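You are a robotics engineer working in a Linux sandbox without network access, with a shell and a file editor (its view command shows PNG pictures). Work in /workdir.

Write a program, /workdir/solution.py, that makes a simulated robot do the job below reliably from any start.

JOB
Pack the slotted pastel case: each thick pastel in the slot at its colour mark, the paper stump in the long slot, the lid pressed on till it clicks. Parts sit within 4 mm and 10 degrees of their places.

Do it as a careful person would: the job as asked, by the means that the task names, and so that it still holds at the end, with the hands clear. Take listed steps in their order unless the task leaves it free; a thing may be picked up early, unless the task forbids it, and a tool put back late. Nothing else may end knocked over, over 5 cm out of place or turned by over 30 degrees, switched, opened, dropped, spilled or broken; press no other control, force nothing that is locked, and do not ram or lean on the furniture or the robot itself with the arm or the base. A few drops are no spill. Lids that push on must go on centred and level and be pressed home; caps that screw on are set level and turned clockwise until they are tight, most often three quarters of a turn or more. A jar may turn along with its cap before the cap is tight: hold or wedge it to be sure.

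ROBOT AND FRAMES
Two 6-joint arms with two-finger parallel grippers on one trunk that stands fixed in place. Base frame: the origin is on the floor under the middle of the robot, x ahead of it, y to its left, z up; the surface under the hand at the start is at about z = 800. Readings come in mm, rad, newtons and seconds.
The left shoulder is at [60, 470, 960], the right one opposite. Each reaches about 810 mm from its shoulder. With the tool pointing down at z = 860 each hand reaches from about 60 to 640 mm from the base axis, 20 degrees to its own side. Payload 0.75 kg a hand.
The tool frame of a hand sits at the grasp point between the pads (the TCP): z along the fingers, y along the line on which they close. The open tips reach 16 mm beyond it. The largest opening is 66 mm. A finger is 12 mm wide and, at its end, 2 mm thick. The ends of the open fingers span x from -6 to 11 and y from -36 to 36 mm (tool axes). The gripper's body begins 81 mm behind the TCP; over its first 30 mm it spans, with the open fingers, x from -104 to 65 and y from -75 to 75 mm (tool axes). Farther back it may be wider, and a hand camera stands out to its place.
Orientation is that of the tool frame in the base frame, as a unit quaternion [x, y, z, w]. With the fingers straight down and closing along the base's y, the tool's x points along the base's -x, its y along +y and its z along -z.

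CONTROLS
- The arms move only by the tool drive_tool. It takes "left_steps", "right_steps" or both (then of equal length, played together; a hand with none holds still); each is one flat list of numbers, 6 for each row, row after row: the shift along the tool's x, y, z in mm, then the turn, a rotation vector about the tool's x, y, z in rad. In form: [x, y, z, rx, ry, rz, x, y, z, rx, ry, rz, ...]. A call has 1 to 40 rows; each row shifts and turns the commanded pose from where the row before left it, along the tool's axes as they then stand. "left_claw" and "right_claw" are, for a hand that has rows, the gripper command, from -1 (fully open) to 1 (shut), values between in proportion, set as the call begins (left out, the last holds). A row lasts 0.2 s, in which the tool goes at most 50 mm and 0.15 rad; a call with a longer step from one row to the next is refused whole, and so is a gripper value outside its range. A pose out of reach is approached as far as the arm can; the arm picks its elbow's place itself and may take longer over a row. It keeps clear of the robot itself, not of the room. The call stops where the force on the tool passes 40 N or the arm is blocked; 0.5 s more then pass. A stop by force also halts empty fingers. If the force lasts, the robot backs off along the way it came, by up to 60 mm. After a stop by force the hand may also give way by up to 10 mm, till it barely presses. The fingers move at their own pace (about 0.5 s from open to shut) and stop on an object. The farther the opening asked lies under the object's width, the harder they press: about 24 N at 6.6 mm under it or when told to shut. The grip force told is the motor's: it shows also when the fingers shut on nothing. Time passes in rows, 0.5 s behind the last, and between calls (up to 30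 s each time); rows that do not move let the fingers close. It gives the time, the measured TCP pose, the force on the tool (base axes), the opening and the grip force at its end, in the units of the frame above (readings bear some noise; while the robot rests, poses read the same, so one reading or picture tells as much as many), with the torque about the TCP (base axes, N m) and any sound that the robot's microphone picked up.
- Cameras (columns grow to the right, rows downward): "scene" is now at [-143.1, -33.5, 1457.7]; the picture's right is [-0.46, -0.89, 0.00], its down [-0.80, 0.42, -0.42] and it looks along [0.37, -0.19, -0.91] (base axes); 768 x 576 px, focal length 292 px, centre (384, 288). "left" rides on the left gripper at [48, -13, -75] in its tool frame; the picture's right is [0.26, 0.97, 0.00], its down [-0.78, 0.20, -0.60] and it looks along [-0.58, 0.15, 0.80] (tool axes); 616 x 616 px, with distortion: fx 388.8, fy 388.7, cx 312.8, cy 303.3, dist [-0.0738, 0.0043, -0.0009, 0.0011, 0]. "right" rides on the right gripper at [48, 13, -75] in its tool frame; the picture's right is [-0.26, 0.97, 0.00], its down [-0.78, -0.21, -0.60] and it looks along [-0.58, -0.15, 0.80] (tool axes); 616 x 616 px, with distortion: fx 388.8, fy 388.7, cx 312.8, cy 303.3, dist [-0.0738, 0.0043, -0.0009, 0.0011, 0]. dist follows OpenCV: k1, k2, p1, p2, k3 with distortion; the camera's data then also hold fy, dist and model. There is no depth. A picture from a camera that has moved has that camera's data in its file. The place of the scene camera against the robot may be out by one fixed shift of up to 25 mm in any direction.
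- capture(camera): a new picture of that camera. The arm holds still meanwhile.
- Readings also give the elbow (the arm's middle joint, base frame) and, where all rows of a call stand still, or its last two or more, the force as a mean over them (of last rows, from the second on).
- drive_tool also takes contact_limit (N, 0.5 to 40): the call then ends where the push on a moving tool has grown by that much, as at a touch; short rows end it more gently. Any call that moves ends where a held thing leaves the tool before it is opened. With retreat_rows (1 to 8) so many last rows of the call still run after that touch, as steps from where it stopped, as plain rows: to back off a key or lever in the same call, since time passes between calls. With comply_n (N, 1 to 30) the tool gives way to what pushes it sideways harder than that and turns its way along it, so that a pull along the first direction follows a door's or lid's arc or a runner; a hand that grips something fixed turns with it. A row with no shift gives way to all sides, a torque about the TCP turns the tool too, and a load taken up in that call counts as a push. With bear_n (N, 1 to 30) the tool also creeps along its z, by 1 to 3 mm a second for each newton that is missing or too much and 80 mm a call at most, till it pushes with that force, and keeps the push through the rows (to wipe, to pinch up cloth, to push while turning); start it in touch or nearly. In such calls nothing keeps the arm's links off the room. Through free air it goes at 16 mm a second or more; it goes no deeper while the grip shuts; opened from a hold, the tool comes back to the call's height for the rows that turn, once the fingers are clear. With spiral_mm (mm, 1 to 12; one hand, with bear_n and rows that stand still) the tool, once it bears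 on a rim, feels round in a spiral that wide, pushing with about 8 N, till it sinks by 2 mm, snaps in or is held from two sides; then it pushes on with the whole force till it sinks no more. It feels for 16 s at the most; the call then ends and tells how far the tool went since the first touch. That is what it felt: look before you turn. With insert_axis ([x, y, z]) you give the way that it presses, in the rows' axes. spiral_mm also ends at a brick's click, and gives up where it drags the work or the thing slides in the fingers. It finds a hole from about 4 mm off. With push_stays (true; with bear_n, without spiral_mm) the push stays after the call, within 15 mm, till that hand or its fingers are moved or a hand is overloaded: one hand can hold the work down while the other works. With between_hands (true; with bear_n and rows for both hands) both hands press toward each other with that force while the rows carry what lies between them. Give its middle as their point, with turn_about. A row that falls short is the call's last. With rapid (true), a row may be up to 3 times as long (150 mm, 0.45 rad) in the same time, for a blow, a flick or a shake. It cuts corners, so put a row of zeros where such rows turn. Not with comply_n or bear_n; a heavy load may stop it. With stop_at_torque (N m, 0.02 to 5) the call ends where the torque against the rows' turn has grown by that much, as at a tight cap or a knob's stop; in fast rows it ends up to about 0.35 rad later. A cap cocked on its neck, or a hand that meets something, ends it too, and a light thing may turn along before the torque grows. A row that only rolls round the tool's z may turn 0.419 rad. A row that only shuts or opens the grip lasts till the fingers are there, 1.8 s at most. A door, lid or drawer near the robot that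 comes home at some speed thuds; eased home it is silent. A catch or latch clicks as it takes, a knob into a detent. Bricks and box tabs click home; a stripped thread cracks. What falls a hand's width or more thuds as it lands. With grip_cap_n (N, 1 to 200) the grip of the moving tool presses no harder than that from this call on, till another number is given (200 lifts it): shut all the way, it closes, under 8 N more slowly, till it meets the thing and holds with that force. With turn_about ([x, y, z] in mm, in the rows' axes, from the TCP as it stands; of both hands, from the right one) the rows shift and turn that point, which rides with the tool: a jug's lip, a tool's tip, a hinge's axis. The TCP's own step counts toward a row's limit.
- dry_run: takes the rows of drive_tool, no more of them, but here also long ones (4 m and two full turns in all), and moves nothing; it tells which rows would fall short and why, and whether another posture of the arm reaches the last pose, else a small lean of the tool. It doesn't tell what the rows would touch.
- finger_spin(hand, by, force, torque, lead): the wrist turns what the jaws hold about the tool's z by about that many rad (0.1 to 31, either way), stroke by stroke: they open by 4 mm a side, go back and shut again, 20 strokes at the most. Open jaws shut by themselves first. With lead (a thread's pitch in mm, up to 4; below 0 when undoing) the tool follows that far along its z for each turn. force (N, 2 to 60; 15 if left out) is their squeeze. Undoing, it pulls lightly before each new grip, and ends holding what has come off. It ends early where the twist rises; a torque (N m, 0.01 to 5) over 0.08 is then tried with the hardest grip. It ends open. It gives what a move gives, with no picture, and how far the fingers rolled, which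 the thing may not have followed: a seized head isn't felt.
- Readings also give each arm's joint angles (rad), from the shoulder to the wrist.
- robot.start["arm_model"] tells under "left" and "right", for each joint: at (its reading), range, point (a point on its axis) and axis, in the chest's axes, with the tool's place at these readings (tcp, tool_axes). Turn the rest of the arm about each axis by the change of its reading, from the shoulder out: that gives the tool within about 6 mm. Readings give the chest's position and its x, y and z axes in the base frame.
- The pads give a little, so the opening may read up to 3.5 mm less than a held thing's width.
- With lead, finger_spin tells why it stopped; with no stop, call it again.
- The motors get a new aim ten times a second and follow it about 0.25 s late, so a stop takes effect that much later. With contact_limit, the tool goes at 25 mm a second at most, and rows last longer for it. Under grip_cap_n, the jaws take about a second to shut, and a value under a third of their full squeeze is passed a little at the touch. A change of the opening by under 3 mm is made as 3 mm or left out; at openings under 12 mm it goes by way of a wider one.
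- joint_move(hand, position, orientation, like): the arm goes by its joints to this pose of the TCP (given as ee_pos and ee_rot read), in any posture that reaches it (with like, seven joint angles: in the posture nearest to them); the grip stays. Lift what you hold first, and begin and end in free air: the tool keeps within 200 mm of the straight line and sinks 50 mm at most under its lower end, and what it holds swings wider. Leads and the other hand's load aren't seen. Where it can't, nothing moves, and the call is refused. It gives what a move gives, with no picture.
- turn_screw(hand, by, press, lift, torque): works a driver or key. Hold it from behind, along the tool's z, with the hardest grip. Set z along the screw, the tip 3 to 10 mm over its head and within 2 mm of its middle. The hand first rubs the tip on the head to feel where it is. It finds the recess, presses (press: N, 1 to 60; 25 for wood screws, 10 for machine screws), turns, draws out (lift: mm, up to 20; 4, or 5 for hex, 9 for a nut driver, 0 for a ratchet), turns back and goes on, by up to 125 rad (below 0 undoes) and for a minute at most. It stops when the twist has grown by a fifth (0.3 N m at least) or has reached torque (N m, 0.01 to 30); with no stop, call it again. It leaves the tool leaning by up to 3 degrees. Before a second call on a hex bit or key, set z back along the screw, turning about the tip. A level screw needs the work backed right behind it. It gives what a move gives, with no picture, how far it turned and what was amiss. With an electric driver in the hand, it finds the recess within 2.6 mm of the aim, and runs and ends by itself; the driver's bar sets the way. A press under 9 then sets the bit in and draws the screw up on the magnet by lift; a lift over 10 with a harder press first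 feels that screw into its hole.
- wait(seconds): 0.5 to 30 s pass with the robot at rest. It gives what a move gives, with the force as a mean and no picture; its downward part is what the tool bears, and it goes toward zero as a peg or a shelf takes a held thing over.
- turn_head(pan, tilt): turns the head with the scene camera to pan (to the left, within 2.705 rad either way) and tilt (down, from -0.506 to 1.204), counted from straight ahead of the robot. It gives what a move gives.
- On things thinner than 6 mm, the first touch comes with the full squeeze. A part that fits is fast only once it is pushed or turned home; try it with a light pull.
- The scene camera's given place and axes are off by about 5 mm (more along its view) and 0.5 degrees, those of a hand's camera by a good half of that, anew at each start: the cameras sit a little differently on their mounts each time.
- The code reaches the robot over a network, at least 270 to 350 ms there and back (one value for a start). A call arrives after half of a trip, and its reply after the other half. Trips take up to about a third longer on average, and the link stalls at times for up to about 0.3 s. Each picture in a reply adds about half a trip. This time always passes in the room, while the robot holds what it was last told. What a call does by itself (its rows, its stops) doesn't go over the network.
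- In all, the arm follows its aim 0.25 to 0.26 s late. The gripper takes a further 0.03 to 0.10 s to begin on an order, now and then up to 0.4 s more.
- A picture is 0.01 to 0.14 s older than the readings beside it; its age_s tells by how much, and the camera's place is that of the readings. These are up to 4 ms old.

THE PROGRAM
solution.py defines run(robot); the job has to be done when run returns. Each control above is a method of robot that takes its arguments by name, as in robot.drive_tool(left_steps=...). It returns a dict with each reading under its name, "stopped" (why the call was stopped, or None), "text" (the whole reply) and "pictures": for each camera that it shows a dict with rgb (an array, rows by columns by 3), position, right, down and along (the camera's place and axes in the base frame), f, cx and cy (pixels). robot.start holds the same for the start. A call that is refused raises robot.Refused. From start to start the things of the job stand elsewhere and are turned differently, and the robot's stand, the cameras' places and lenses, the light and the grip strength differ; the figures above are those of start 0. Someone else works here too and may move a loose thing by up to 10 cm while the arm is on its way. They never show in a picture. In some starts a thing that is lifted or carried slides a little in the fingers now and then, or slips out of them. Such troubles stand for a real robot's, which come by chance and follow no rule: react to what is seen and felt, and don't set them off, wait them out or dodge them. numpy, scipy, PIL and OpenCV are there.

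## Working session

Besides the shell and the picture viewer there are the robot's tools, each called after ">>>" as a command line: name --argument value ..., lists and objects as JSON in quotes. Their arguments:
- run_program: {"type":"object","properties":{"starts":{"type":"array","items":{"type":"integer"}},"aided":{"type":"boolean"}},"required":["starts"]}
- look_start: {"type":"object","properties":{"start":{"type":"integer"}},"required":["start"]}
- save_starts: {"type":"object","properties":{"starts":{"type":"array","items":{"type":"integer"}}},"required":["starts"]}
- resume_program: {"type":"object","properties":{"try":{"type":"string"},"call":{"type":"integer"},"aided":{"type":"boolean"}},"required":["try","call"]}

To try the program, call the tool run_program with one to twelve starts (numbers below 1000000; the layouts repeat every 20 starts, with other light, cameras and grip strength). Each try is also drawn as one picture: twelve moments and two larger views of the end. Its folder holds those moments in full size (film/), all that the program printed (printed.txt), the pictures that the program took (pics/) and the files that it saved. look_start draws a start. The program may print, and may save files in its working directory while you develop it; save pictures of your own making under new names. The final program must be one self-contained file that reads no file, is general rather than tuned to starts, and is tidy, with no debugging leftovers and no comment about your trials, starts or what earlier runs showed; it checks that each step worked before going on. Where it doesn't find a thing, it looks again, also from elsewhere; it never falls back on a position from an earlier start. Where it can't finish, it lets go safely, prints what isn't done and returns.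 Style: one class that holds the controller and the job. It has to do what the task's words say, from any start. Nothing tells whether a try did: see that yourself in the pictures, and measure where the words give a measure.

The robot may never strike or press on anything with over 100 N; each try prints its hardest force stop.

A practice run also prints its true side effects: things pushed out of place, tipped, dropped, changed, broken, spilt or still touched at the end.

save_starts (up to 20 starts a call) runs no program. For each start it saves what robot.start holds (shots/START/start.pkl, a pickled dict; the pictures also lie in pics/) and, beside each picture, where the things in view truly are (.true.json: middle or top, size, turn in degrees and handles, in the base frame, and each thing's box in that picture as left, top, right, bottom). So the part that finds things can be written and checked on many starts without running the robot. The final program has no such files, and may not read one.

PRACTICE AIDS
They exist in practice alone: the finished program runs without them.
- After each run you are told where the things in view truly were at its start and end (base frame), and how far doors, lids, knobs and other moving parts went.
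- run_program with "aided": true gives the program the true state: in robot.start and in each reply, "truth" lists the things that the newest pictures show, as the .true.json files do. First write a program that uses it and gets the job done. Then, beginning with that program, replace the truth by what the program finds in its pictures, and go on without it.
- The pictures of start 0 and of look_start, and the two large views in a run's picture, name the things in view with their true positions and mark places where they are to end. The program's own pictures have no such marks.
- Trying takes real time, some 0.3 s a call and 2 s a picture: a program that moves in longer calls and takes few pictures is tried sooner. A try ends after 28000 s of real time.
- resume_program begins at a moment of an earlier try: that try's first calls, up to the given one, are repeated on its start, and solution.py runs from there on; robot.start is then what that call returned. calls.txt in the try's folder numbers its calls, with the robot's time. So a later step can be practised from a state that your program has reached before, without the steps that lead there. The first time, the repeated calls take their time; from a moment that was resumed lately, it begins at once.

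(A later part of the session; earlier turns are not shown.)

View /tmp/m.png

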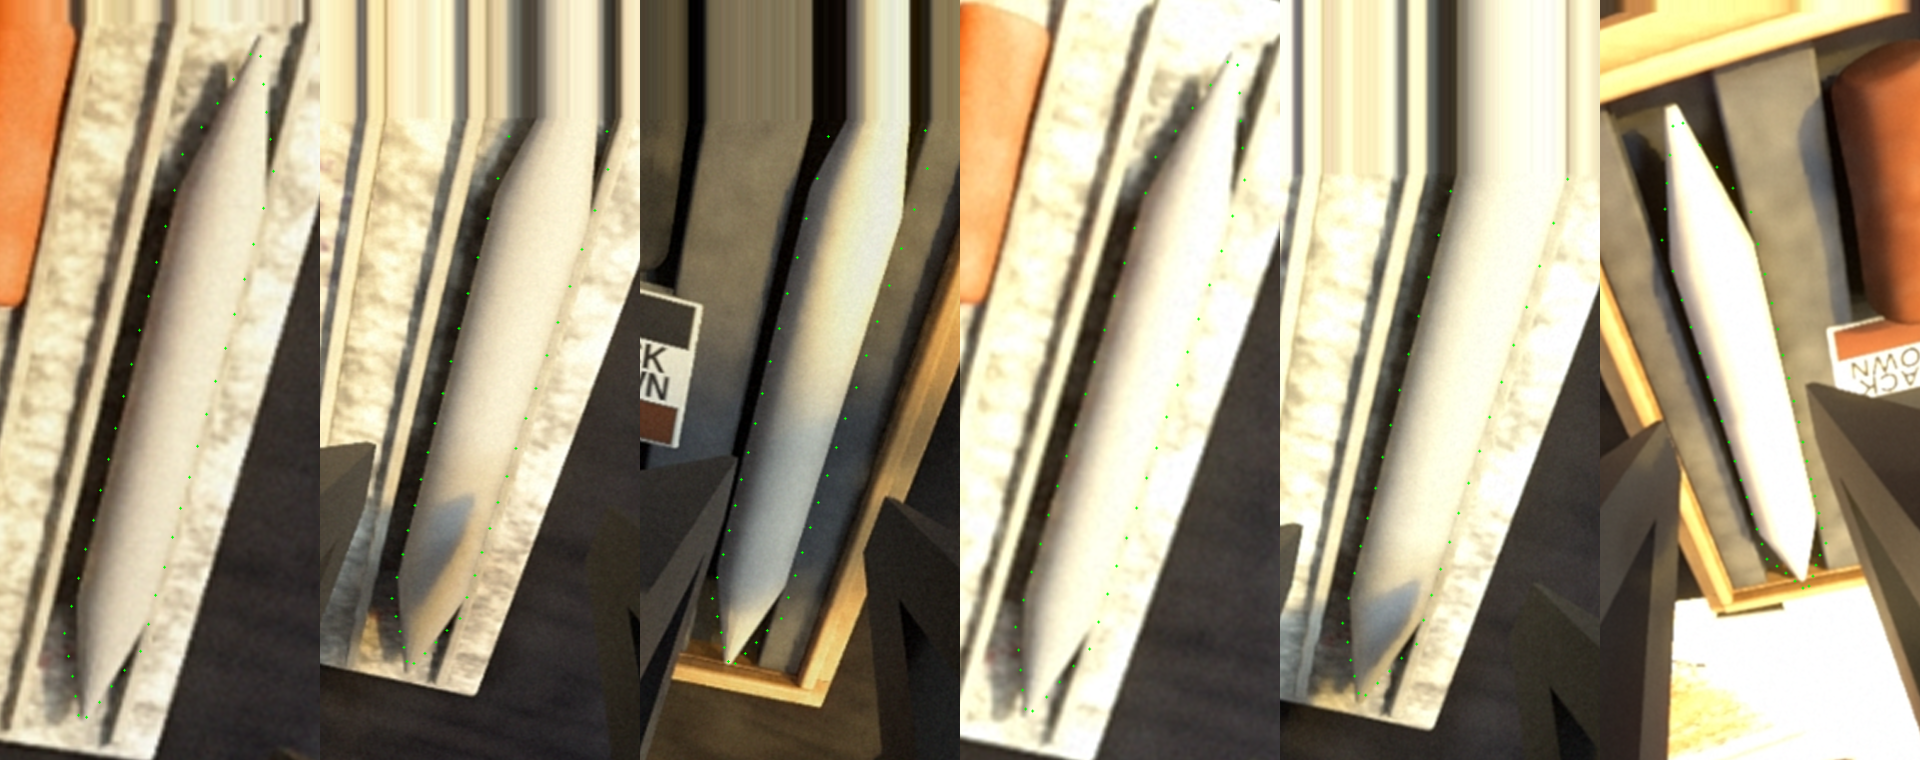

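```bash
cd /workdir && ls && ls src && wc -l src/* && cat build.sh && cat src/a_geometry.py
```

```text
ba.py
base_probe.py
build.sh
fit2.py
fit3.py
fitcase.py
g.py
gen.py
kd.pkl
kfit.py
kfit2.py
kin.py
mont.py
pics
rp.py
runs
shots
solution.py
src
start0
t1.py
t10.py
t11.py
t12.py
t13.py
t14.py
t15.py
t16.py
t17.py
t18.py
t19.py
t2.py
t20.py
t21.py
t3.py
t4.py
t5.py
t6.py
t7.py
t8.py
t9.py
t_plan.py
t_sum.py
t_sum2.py
zoom.py
a_geometry.py
b_rods.py
c_control.py
d_rods.py
y_dev.py
z_aided.py
z_fric.py
z_lid.py
z_test.py
  408 src/a_geometry.py
  122 src/b_rods.py
  341 src/c_control.py
  194 src/d_rods.py
   35 src/y_dev.py
   38 src/z_aided.py
   21 src/z_fric.py
   32 src/z_lid.py
   20 src/z_test.py
 1211 total
cat src/a_*.py src/b_*.py src/c_*.py src/d_*.py src/e_*.py src/y_dev.py ${1:-src/z_test.py} > solution.py 2>/dev/null; python3 -c "import solution"
"""Pack the slotted pastel case: twelve pastels, the paper stump, then the lid.

The arms' readings are off by degrees, so each hand calibrates itself: edge models of the case,
the board, the lid and the fingers are fitted to its pictures, and a Kalman filter keeps the joint
offsets, the camera mounts and the places of these things.  Pastels and the stump ("rods") are found
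by their outlines and told apart by their colours.  Lengths are in mm, angles in rad.
"""
from itertools import product
from types import SimpleNamespace

import cv2
import numpy as np
from scipy.optimize import linear_sum_assignment
from scipy.spatial.transform import Rotation

HANDS = ("left", "right")
SIDE = {"left": 1, "right": -1}
OTHER = {"left": "right", "right": "left"}
X, Y, Z = np.eye(3)

# The robot.
JOINTS = [0, 1, 3, 4, 5, 6]
FRICTION = np.array([1.9, 10.7, 6.3, 2.2, 3.5, 2.0]) / 1000   # a little under each joint's dead band
FINGERS_DOWN = np.diag([-1.0, 1.0, -1.0])
FULL_OPENING = 66.0
TIP = np.array([3.1, 0.0, 17.0])       # middle between the finger ends, in the tool frame
TIP_HALF_WIDTH, TIP_THICKNESS = 4.9, 1.5
WIDENING, THICKENING = 0.21, 0.425     # growth of a finger per mm back from its end
BODY = np.array(list(product((-104, 65), (-75, 75), (-81, -111))), float)
MAX_STRETCH = 592.0                    # shoulder to wrist

# The things, each in its own frame: x along its long side, z up from the table.
TABLE_Z = 800.0
CASE_HALF, CASE_INNER = (137.0, 75.5), (128.3, 66.5)
FOOT_Z, SHOULDER_Z, LIP_Z, FOAM_Z, LABEL_Z = 3.5, 15.6, 21.0, 16.0, 16.6
LABEL_X, LABEL_HALF = (-123.8, 88.0), 14.1
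MARK_HALF, MARK_Y = 14.55, (5.8, 13.3)
SLOT_X, SLOT_Y, LONG_SLOT_X, SEAT_Z = 36.0 * np.arange(-3, 3), 40.3, 108.0, 17.0
BOARD_HALF, BOARD_Z, RIB_Z = (140.0, 75.0), 6.0, 10.0
GROOVE_X = np.array([-119.5, -78.0, -39.0, 0.0, 39.0, 78.0, 117.0])
LID_Z, LID_SEAT_Z, HANDLE_HALF, HANDLE_Z = 20.0, 17.0, (34.6, 7.45), 43.0
PASTEL_HALF, STUMP_HALF, STUMP_BODY, RADIUS, ROUNDING = 23.3, 64.0, 45.0, 8.2, 2.0

# Where a thing has to be for the arm that works on it: middle and half sizes.
REACH = {"board": ((430, 210), (200, 280)), "case": ((430, -100), (200, 280)), "lid": ((430, -420), (200, 240))}

# The colour marks as printed on the case's label, row by row from its pale end.
MARKS = {1: ("white", "grey", "teal", "blue", "purple", "black"),
         -1: ("cream", "yellow", "pink", "orange", "red", "brown")}
STUMP = "stump"

# Handling the rods.
GRIP_FORCE, GRIP_DEPTH = 14.0, 5.0     # the finger ends pass a rod's axis by this much at most
PASS_X, PASS_HEIGHT, PASS_ROLL, PASS_OFFSET, PASS_DEPTH = 420.0, 62.0, 0.96, 11.5, 7.0
HOVER, CARRY_HEIGHT = 35.0, 60.0

# Where each unknown stands in the filter's state.
STATE = {"left": np.arange(0, 12), "right": np.arange(12, 24), "case": np.arange(24, 27),
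         "board": np.arange(27, 30), "lid": np.arange(30, 33), "table": np.arange(33, 34)}
ARM_SPREAD = [0.015, 0.02, 0.015, 0.03, 0.03, 0.08, 3.0, 3.0, 5.0, 0.003, 0.003, 0.003]
ARM_DRIFT = [0.0003] * 6 + [0.0] * 6
PLAY = [0.35] * 3 + [0.002] * 3        # what the offsets leave unexplained in one picture


class Setback(Exception):
    """A step has not worked; the robot has to look round again."""


# ---------------------------------------------------------------- geometry

def turn(vector):
    return cv2.Rodrigues(np.asarray(vector, float))[0]


def turn_vector(rotation):
    return Rotation.from_matrix(rotation).as_rotvec()


def unit(vectors):
    return vectors / np.maximum(np.linalg.norm(vectors, axis=-1, keepdims=True), 1e-9)


def pose(rotation, position):
    result = np.eye(4)
    result[:3, :3], result[:3, 3] = rotation, position
    return result


def invert(frame):
    return pose(frame[:3, :3].T, -frame[:3, :3].T @ frame[:3, 3])


def apply(frame, points):
    return np.asarray(points, float) @ frame[:3, :3].T + frame[:3, 3]


def shifted(frame, shift):
    return pose(frame[:3, :3], frame[:3, 3] + shift)


def twist(six):
    return pose(turn(six[3:]), six[:3])


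def untwist(frame):
    return np.r_[frame[:3, 3], turn_vector(frame[:3, :3])]


def pose_error(goal, actual):
    """Shift and turn, in base axes, that lead from one pose to another."""
    return np.r_[goal[:3, 3] - actual[:3, 3], turn_vector(goal[:3, :3] @ actual[:3, :3].T)]


def advanced(frame, change):
    return pose(turn(change[3:]) @ frame[:3, :3], frame[:3, 3] + change[:3])


def heading(axis):
    return np.arctan2(axis[1], axis[0])


def frame_along(axis):
    """Axes with x along the given one and y level."""
    across = unit(np.cross(Z, axis))
    return np.c_[axis, across, np.cross(axis, across)]


def grip_axes(axis, pitch=0.0, roll=0.0):
    """Tool axes that close across an axis; the fingers lean along it by pitch, round it by roll."""
    return frame_along(axis) @ turn(roll * X) @ turn(-pitch * Y) @ FINGERS_DOWN


def make_grip(offset, pitch, depth=GRIP_DEPTH):
    """A rod's middle and axis in the tool frame when it is held off its middle by leaning fingers."""
    axis, down = np.array([[-np.cos(pitch), 0, np.sin(pitch)], [np.sin(pitch), 0, np.cos(pitch)]])
    return SimpleNamespace(centre=TIP - depth * down - offset * axis, axis=axis, offset=offset)


def tool_for(grip, centre, axis, roll=0.0):
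    """The tool pose that has a gripped rod lie with this middle and axis."""
    axes = frame_along(axis) @ turn(roll * X) @ frame_along(grip.axis @ FINGERS_DOWN).T @ FINGERS_DOWN
    return pose(axes, centre - axes @ grip.centre)


def backed(tool, distance):
    return shifted(tool, -distance * tool[:3, 2])


def claw(opening):
    return float(np.clip(1 - 2 * opening / FULL_OPENING, -1, 1))


# ---------------------------------------------------------------- pictures

def camera_pose(picture):
    axes = np.array([picture["right"], picture["down"], picture["along"]], float).T
    return pose(Rotation.from_matrix(axes).as_matrix(), picture["position"])


def project(picture, points):
    """Pixels of points given in the camera's frame."""
    depth = np.maximum(points[..., 2], 1.0)
    x, y = points[..., 0] / depth, points[..., 1] / depth
    k1, k2, p1, p2, _ = picture.get("dist", [0] * 5)
    r2 = np.minimum(x * x + y * y, 2.5)
    gain = 1 + k1 * r2 + k2 * r2 * r2
    column = picture["f"] * (x * gain + 2 * p1 * x * y + p2 * (r2 + 2 * x * x)) + picture["cx"]
    row = picture.get("fy", picture["f"]) * (y * gain + p1 * (r2 + 2 * y * y) + 2 * p2 * x * y)
    return np.stack([column, row + picture["cy"]], -1)


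def sample(image, pixels):
    """Bilinear values of an image at an array of pixels with two leading dimensions."""
    return cv2.remap(image, np.clip(pixels, -9, 9999).astype(np.float32), None, cv2.INTER_LINEAR)


def tones(rgb):
    """Lightness and two hues on a log scale, on which shadows change little but the lightness."""
    red, green, blue = np.moveaxis(np.log(np.asarray(rgb, np.float32) + 12), -1, 0)
    return np.stack([(red + green + blue) / 3, 1.5 * (red - green), 1.5 * (green - blue)], -1)


def make_view(picture, camera, hand=None):
    """A picture with what the fits need: smoothed colours, edge channels, a map of unhidden pixels."""
    rgb = cv2.GaussianBlur(picture["rgb"].astype(np.float32), (0, 0), 0.7)
    channels = np.dstack([rgb[..., 0] - 0.7 * rgb[..., 2], rgb.mean(2), rgb.min(2), 50 * np.log(rgb.mean(2) + 15)])
    clear = np.pad(np.ones(np.subtract(rgb.shape[:2], 6), np.float32), 3)
    return SimpleNamespace(picture=picture, camera=camera, hand=hand, rgb=rgb, channels=channels, clear=clear,
                           tones=tones(rgb))


def hide(view, points, margin=5):
    """Mark as hidden what lies behind the hull of points given in the camera's frame."""
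    hull = cv2.convexHull(project(view.picture, points).astype(np.int32))
    cv2.fillConvexPoly(view.clear, hull, 0)
    cv2.polylines(view.clear, [hull], True, 0, 2 * margin)


def finger_points(side, opening, backs):
    """Corners of a finger's cross-sections at some distances from its end, in the tool frame."""
    return TIP + np.array([[end * (TIP_HALF_WIDTH + WIDENING * back),
                            side * (opening / 2 + outer * (TIP_THICKNESS + THICKENING * back)), -back]
                           for back, end, outer in product(backs, (-1, 1), (0, 1))])


def carriage_points(side, opening):
    return np.array([[x, side * (opening / 2 + y), z] for x, y, z in product((-12, 25), (4, 70), (-30, -55))])


def top_view(view, frame, height, half, scale):
    """The plane at a height in a frame, seen from above (columns along x, rows along y), and what shows of it."""
    xs, ys = (np.arange(-h, h + scale / 2, scale) for h in half)
    points = apply(invert(view.camera) @ frame, np.dstack([*np.meshgrid(xs, ys), np.full((len(ys), len(xs)), height)]))
    pixels = project(view.picture, points)
    blur = 0.4 * scale * view.picture["f"] / abs(view.camera[2, 3] - frame[2, 3])
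    rgb = cv2.GaussianBlur(view.rgb, (0, 0), blur) if blur > 0.9 else view.rgb
    return sample(rgb, pixels), ((sample(view.clear, pixels) > 0.99) & (points[..., 2] > 1)).astype(np.float32)


# ---------------------------------------------------------------- edge models

WOOD, BRIGHT, WHITE, DIM = range(4)


def edge_model(segments):
    """Points along segments (start, end, direction from light to dark, channel, spacing)."""
    parts = []
    for start, end, darker, channel, spacing in segments:
        start, run = np.asarray(start, float), np.subtract(end, start)
        count = max(1, round(np.linalg.norm(run) / spacing))
        points = start + np.outer((np.arange(count) + 0.5) / count, run)
        parts.append(np.c_[points, np.tile(np.r_[unit(run), darker, channel], (count, 1))])
    table = np.vstack(parts)
    return SimpleNamespace(points=table[:, :3], along=table[:, 3:6], darker=table[:, 6:9], channel=table[:, 9].astype(int))


def box_outline(eye, half, foot, top, channel, spacing=5.0, inward=False):
    """A box's outline from an eye: the foot of the sides that face it, the top of the others."""
    segments = []
    for (axis, run), side in product(((0, 1), (1, 0)), (-1, 1)):
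        outward = side * np.eye(3)[axis]
        middle = outward * half[axis] + Z * (foot if side * eye[axis] > half[axis] else top)
        reach = np.eye(3)[run] * (half[run] - 3)
        segments.append((middle - reach, middle + reach, -outward if inward else outward, channel, spacing))
    return segments


def case_edges(eye):
    segments = box_outline(eye, CASE_HALF, FOOT_Z, SHOULDER_Z, WOOD)
    label = LABEL_Z * Z
    for x, side in product(SLOT_X[:5] + 18, (-1, 1)):
        rib = label + [x, side * LABEL_HALF, 0]
        segments.append((rib - 4 * X, rib + 4 * X, side * Y, BRIGHT, 2))
    for x, side, half in ((LABEL_X[0], -1, 11), (LABEL_X[1], 1, 3)):
        segments.append((label + [x, -half, 0], label + [x, half, 0], side * X, BRIGHT, 2))
    for column, row in ((2, 1), (3, 1), (4, 1), (5, 1), (3, -1), (4, -1), (5, -1)):
        mark = label + SLOT_X[column] * X
        segments.append((mark + [-12, row * MARK_Y[0], 0], mark + [12, row * MARK_Y[0], 0], row * Y, WHITE, 4))
        for side in (-1, 1) if column < 5 else (-1,):
            end = mark + side * MARK_HALF * X
            segments.append((end + 7 * row * Y, end + 12 * row * Y, -side * X, WHITE, 1.25))
    return edge_model(segments)


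def board_edges(eye):
    return edge_model(box_outline(eye, BOARD_HALF, 0, BOARD_Z, DIM))


def lid_edges(eye):
    return edge_model(box_outline(eye, CASE_HALF, 0, LID_Z - 1, WOOD)
                      + box_outline(eye, HANDLE_HALF, LID_Z, HANDLE_Z, BRIGHT, 3, inward=True))


def finger_edges(_):
    segments = []
    for side in (-1, 1):
        end = TIP + side * FULL_OPENING / 2 * Y
        segments.append((end - 4 * X, end + 4 * X, -Z, BRIGHT, 1.3))
        far, near = end - TIP_HALF_WIDTH * X, end + [TIP_HALF_WIDTH, side * TIP_THICKNESS, 0]
        for corner, run, darker in ((far, np.array([-WIDENING, 0, -1]), X),
                                    (near, np.array([WIDENING, side * THICKENING, -1]), -X - side * Y)):
            segments.append((corner + 2 * run, corner + 30 * run, darker, BRIGHT, 2))
    return edge_model(segments)


EDGES = {"case": case_edges, "board": board_edges, "lid": lid_edges}


def find_edges(view, camera, model, reach, clear):
    """Look across each model point for its edge: which points show, their pixels, normals and offsets."""
    local = invert(camera)
    points = apply(local, model.points)
    pixels = project(view.picture, points)
    shown = np.flatnonzero((points[:, 2] > 10) & (sample(clear, pixels[None])[0] > 0.99))
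    if not len(shown):
        return shown, pixels[:0], pixels[:0], np.zeros(0), np.zeros(0, bool)
    points, pixels = points[shown], pixels[shown]
    along, darker = (project(view.picture, points + 0.1 * direction[shown] @ local[:3, :3].T) - pixels
                     for direction in (model.along, model.darker))
    along = unit(along)
    normal = along[:, ::-1] * [-1, 1]
    normal *= np.where((darker * normal).sum(1) < 0, -1, 1)[:, None]
    steps = np.arange(-reach - 1, reach + 1.1, 0.5)
    line = pixels[:, None] + steps[:, None] * normal[:, None]
    profile = sum(sample(view.channels, line + side * along[:, None]) for side in (-1, 0, 1)) / 3
    rows = np.arange(len(shown))
    profile = profile[rows, :, model.channel[shown]]
    fall = (profile[:, :-2] - profile[:, 2:]) * np.exp(-0.25 * (steps[1:-1] / reach) ** 2)
    fall *= sample(clear, line)[:, 1:-1] > 0.99
    peak = np.clip(fall.argmax(1), 1, fall.shape[1] - 2)
    before, best, after = (fall[rows, peak + k] for k in (-1, 0, 1))
    offset = steps[1:-1][peak] + 0.25 * np.clip((before - after) / np.minimum(before - 2 * best + after, -1e-6), -2, 2)
    return shown, pixels, normal, offset, best > 4


def fit_edges(view, edges_of, camera_of, prior, spread, reaches, start=None, clear=None, near=180.0):
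    """Fit the unknowns that place the camera in a model's frame, from their prior and its covariance.

    Nearer than `near`, the model's own faults outweigh the picture's grain.
    """
    value, weight = np.array(prior if start is None else start, float), np.linalg.inv(spread)
    probes = np.diag(np.minimum(0.1 * np.sqrt(np.diag(spread)), 1e-3))
    for reach in reaches:
        camera = camera_of(value)
        model = edges_of(camera[:3, 3])
        shown, pixels, normal, offset, found = find_edges(view, camera, model, reach, view.clear if clear is None else clear)
        slopes = np.stack([((project(view.picture, apply(invert(camera_of(value + probe)), model.points[shown])) - pixels)
                            * normal).sum(1) / probe.sum() for probe in probes], 1)
        step = np.zeros(len(value))
        slack = np.maximum(1, near / apply(invert(camera), model.points[shown])[:, 2])
        for scale in np.array([0.5, 0.3, 0.2, 0.15, 0.15]) * reach:
            trust = found / (slack ** 2 + ((offset - slopes @ step) / max(scale, 0.5)) ** 2) / max(1.0, reach / 4) ** 2
            information = weight + slopes.T @ (slopes * trust[:, None])
            step = np.linalg.solve(information, slopes.T @ (offset * trust) + weight @ (prior - value))
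        value = value + step
    agree = found & (abs(offset - slopes @ step) < 1.3 * slack)
    outline, groups = np.isin(model.channel[shown], (WOOD, DIM)), [model.darker[shown] @ way > 0.7 for way in (X, -X, Y, -Y)]
    groups = [group & outline for group in groups] + [group & ~outline for group in groups]
    sides = np.array([group.sum() >= 7 for group in groups])
    return SimpleNamespace(value=value, spread=np.linalg.inv(information), shown=len(shown), count=int(agree.sum()),
                           share=min((agree[group].mean() for group, seen in zip(groups, sides) if seen), default=0.0),
                           corner=sides[:2].any() and sides[2:4].any(), sides=sides[:4].sum(),
                           surprise=float((value - prior) @ weight @ (value - prior)))


def plan_of(name, scale):
    """A rough picture of a thing on the dark table, from above, and the area that counts."""
    xs = np.arange(-180, 180 + scale / 2, scale)
    x, y = np.meshgrid(xs, xs)

    def inside(half, middle=(0, 0)):
        return (abs(x - middle[0]) < half[0]) & (abs(y - middle[1]) < half[1])

    plan = np.zeros((*x.shape, 3), np.float32) + np.float32([45, 38, 30])
    plan[inside(CASE_HALF)] = (225, 215, 180) if name == "board" else (215, 155, 85)
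    if name == "board":
        for groove, row in product(GROOVE_X[1:], (-37, 37)):
            plan[inside((9, PASTEL_HALF), (groove, row))] = (150, 130, 105)
    if name == "lid":
        plan[inside(HANDLE_HALF)] = (105, 65, 45)
    if name == "case":
        plan[inside(CASE_INNER)] = (100, 95, 78)
        plan[inside((np.ptp(LABEL_X) / 2, LABEL_HALF), (np.mean(LABEL_X), 0))] = (240, 232, 210)
        plan[inside((54, LABEL_HALF), (36, 0)) & (abs(y) > MARK_Y[0])] = (140, 105, 110)
    return plan_channels(plan, name), inside(np.add(CASE_HALF, 14)).astype(np.float32)


def plan_channels(rgb, name):
    """What plans are matched by: light and warmth, for the pale board mostly its contrast with the table."""
    light, warmth = rgb.mean(2) / 255, (rgb[..., 0] - rgb[..., 2]) / 255
    if name == "board":
        light, warmth = 0.5 * np.log(2 * light + 0.2), 0.1 * warmth / (light + 0.1)
    return cv2.GaussianBlur(np.dstack([light, warmth]), (0, 0), 0.7)


def match_plan(view, name, middle, half, count=3, scale=4.0):
    """Best places (score, x, y, yaw) of a thing in a view, by correlation with its plan."""
    image, seen = top_view(view, pose(np.eye(3), middle), 12.0, np.add(half, 180), scale)
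    image = plan_channels(image, name) * seen[..., None]
    plan, area = plan_of(name, scale)
    planes, squares, centre = cv2.split(image), (image * image).sum(2), (len(area) - 1) / 2

    def correlate(picture, pattern):
        return cv2.matchTemplate(picture, pattern, cv2.TM_CCORR)

    places = []
    for yaw in np.radians(np.arange(-180, 180 if name == "case" else 0, 6)):
        spin = cv2.getRotationMatrix2D((centre, centre), -np.degrees(yaw), 1)
        mask = cv2.warpAffine(area, spin, area.shape)
        pattern = cv2.warpAffine(plan, spin, area.shape)
        total = np.maximum(correlate(seen, mask), 1)
        both = correlate(image, pattern * mask[..., None])
        own, theirs = correlate(squares, mask), correlate(seen, (pattern * pattern).sum(2) * mask)
        for plane, colour in zip(planes, cv2.split(pattern)):
            a, b = correlate(plane, mask), correlate(seen, colour * mask)
            both, own, theirs = both - a * b / total, own - a * a / total, theirs - b * b / total
        score = both / np.sqrt(np.maximum(own, 0.003 * total) * np.maximum(theirs, 0.003 * total))
        score *= np.minimum(1, total / area.sum() / 0.7) ** 0.5
        for _ in range(2):
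            _, peak, _, spot = cv2.minMaxLoc(score)
            places.append((peak, *(middle[:2] - half + scale * np.array(spot)), yaw))
            cv2.circle(score, spot, round(28 / scale), -1, -1)
    best = []
    for place in sorted(places, reverse=True):
        if all(np.hypot(*np.subtract(place[1:3], kept[1:3])) > 25 or np.cos(place[3] - kept[3]) < 0.95 for kept in best):
            best.append(place)
    return best[:count]
```

```bash
cd /workdir && cat src/b_*.py
```

```text
# ---------------------------------------------------------------- rods in pictures

def rod_outline(eye, centres, axes, half):
    """Outline points and outward directions of many rods from one eye: (rod, piece, point, xyz).

    Four pieces run along each side, then two across each end.
    """
    axis, toward = axes[:, None, None], (eye - centres)[:, None, None]
    along = (toward * axis).sum(-1, keepdims=True)
    up, near = unit(toward - along * axis), RADIUS / np.linalg.norm(toward - along * axis, axis=-1, keepdims=True)
    side, signs = np.cross(axis, up), np.float32([-1, 1])[:, None, None]
    flank = near * up + signs.repeat(4, 0) * np.sqrt(np.maximum(1 - near ** 2, 0)) * side
    body = STUMP_BODY if half == STUMP_HALF else half - ROUNDING
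    sides = np.tile(np.linspace(-body, body, 16, dtype=np.float32), 2).reshape(8, 4, 1) * axis + RADIUS * flank
    signs, across = signs.repeat(2, 0), np.tile(np.linspace(-0.75, 0.75, 8, dtype=np.float32), 2).reshape(4, 4, 1)
    if half == STUMP_HALF:
        ends = signs * (half - (half - body) * abs(across)) * axis + RADIUS * across * side
        outward = unit(np.sign(across) * (half - body) * side + signs * RADIUS * axis)
    else:
        rim, height = np.sign(half - signs * along) * up, np.sqrt(1 - across ** 2)
        ends = signs * body * axis + (RADIUS - ROUNDING) * (height * rim + across * side)
        outward = unit(np.cross(toward - ends, height * side - across * rim))
        outward *= np.sign((outward * signs * axis).sum(-1, keepdims=True))
        ends += ROUNDING * outward
    return (centres[:, None, None] + np.concatenate([sides, ends], 1),
            np.concatenate([np.broadcast_to(flank, sides.shape), outward], 1))


def rod_face(eye, centres, axes, half, rows, lanes):
    """Points on the side of many rods that faces an eye: (rod, row, lane, xyz)."""
    axis, toward = axes[:, None, None], (eye - centres)[:, None, None]
    up = unit(toward - (toward * axis).sum(-1, keepdims=True) * axis)
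    along, across = np.linspace(-0.72, 0.72, rows, dtype=np.float32)[:, None, None], np.float32(lanes)[:, None]
    return centres[:, None, None] + along * half * axis + RADIUS * (np.sqrt(1 - across ** 2) * up + across * np.cross(axis, up))


def look_up(view, points):
    """The tones at an array of points in the camera's frame, and which of them are not behind the fingers."""
    pixels = project(view.picture, points).reshape(len(points), -1, 2)
    return sample(view.tones, pixels).reshape(points.shape), sample(view.free, pixels).reshape(points.shape[:-1]) > 0.99


def outline_evidence(view, camera, centres, axes, half, gap):
    """How well each outline piece of many rods stands out round a smooth inside (0 to 1), and whether it shows."""
    local = invert(camera)
    centres, axes = np.float32(apply(local, centres)), np.float32(axes @ local[:3, :3].T)
    points, outward = rod_outline(0, centres, axes, half)
    edge, shown = look_up(view, np.stack([points + gap * outward, points - gap * outward], 2))
    contrast = np.linalg.norm((edge[:, :, 0] - edge[:, :, 1]).mean(2), axis=-1)
    face, rows = look_up(view, rod_face(0, centres, axes, half, 10, (-0.45, 0, 0.45)))
    rows = rows.all(2)[:, 2:] & rows.all(2)[:, :-2]
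    changes = (np.linalg.norm(np.diff(face[:, 1:].mean(2), axis=1), axis=-1) + abs(np.diff(face[..., 0], 2, axis=1)).mean(2)
               + 0.2 * abs(np.diff(face[:, 2:, :, 0], 2, axis=2))[..., 0])
    roughness = ((changes * rows).sum(1) + 0.1) / (rows.sum(1) + 0.5)
    return contrast / (contrast + 0.03 + 3 * roughness[:, None]), shown.all((2, 3))


def outline_marks(sights, centres, axes, half, gap):
    """The evidence for the two sides and the two ends of many rods, and in how many views they show."""
    total, count = np.zeros((2, len(axes), 12))
    for view, camera in sights:
        inside = np.flatnonzero(sample(view.near_free, project(view.picture, apply(invert(camera), centres))[None])[0])
        if len(inside):
            evidence, shown = outline_evidence(view, camera, centres[inside], axes[inside], half, gap)
            total[inside] += evidence * shown
            count[inside] += shown
    total, count = (np.add.reduceat(values, [0, 4, 8, 10], 1) / [4, 4, 2, 2] for values in (total, count))
    return (total + 0.05) / (count + 0.25), count


def likeness(marks):
    """How much like a rod an outline is; one faint part does not spoil it, two do."""
    return np.exp(np.log(marks + 0.1).mean(-1)) - 0.1


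def fit_rod(sights, half, centre, axis, doubt, count=400):
    """The rod near a guess whose outline shows best in some views, each given with its camera's pose.

    The doubt is that along, across and above the guess, and that of its yaw and its tilt.
    """
    frame, noise = frame_along(axis), np.random.default_rng(0)
    mean, spread = np.zeros(5), np.eye(5)

    def rods(steps):
        steps = np.atleast_2d(steps) * doubt
        return centre + steps[:, :3] @ frame.T, unit(np.c_[np.ones(len(steps)), steps[:, 3:]]) @ frame.T

    for gap in (2.0, 1.7, 1.4, 1.1, 0.9, 0.8, 0.7):
        steps = noise.multivariate_normal(mean, spread, count)
        score = -0.08 * (steps ** 2).sum(1)
        for view, camera in sights:
            evidence, shown = outline_evidence(view, camera, *rods(steps), half, gap)
            score += np.where(shown, evidence, 0.4) @ np.repeat([1, 1.5], [8, 4])
        best = steps[np.argsort(-score)[:count // 12]]
        mean, spread = best.mean(0), 1.3 * np.cov(best.T) + 0.1 * spread
    centres, axes = rods(mean)
    marks, seen = outline_marks(sights, centres, axes, half, 1.0)
    return SimpleNamespace(centre=centres[0], axis=axes[0], half=half, marks=marks[0], seen=seen[0])


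def rod_tone(view, rod):
    """The mean tone of the shadier half of a rod's face, which a lamp does not burn out; None if it is hidden."""
    face = rod_face(view.camera[:3, 3], rod.centre[None], rod.axis[None], rod.half, 12, np.linspace(-0.8, 0.8, 9))
    face, shown = look_up(view, apply(invert(view.camera), face[0]))
    face = face[shown.all(1)].reshape(-1, 3)
    return face[face[:, 0] <= np.median(face[:, 0])].mean(0) if len(face) > 70 else None


def scan_rods(sights, half, spots, count):
    """The best rough guesses (middle, axis) for rods that lie at some of the spots."""
    yaws = np.arange(0, np.pi, np.radians(15 if half == PASTEL_HALF else 5))
    axes = np.c_[np.cos(yaws), np.sin(yaws), 0 * yaws]
    scores = np.array([likeness(outline_marks(sights, spots, np.tile(axis, (len(spots), 1)), half, 2.5)[0]) for axis in axes])
    guesses = []
    for _ in range(count):
        turned, best = np.unravel_index(scores.argmax(), scores.shape)
        guesses.append((spots[best], axes[turned]))
        local = abs((spots - spots[best]) @ frame_along(axes[turned]))
        scores[np.ix_(abs(axes @ axes[turned]) > 0.8, (local[:, 0] < 0.5 * half) & (local[:, 1] < 7))] = -np.inf
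    return guesses
```

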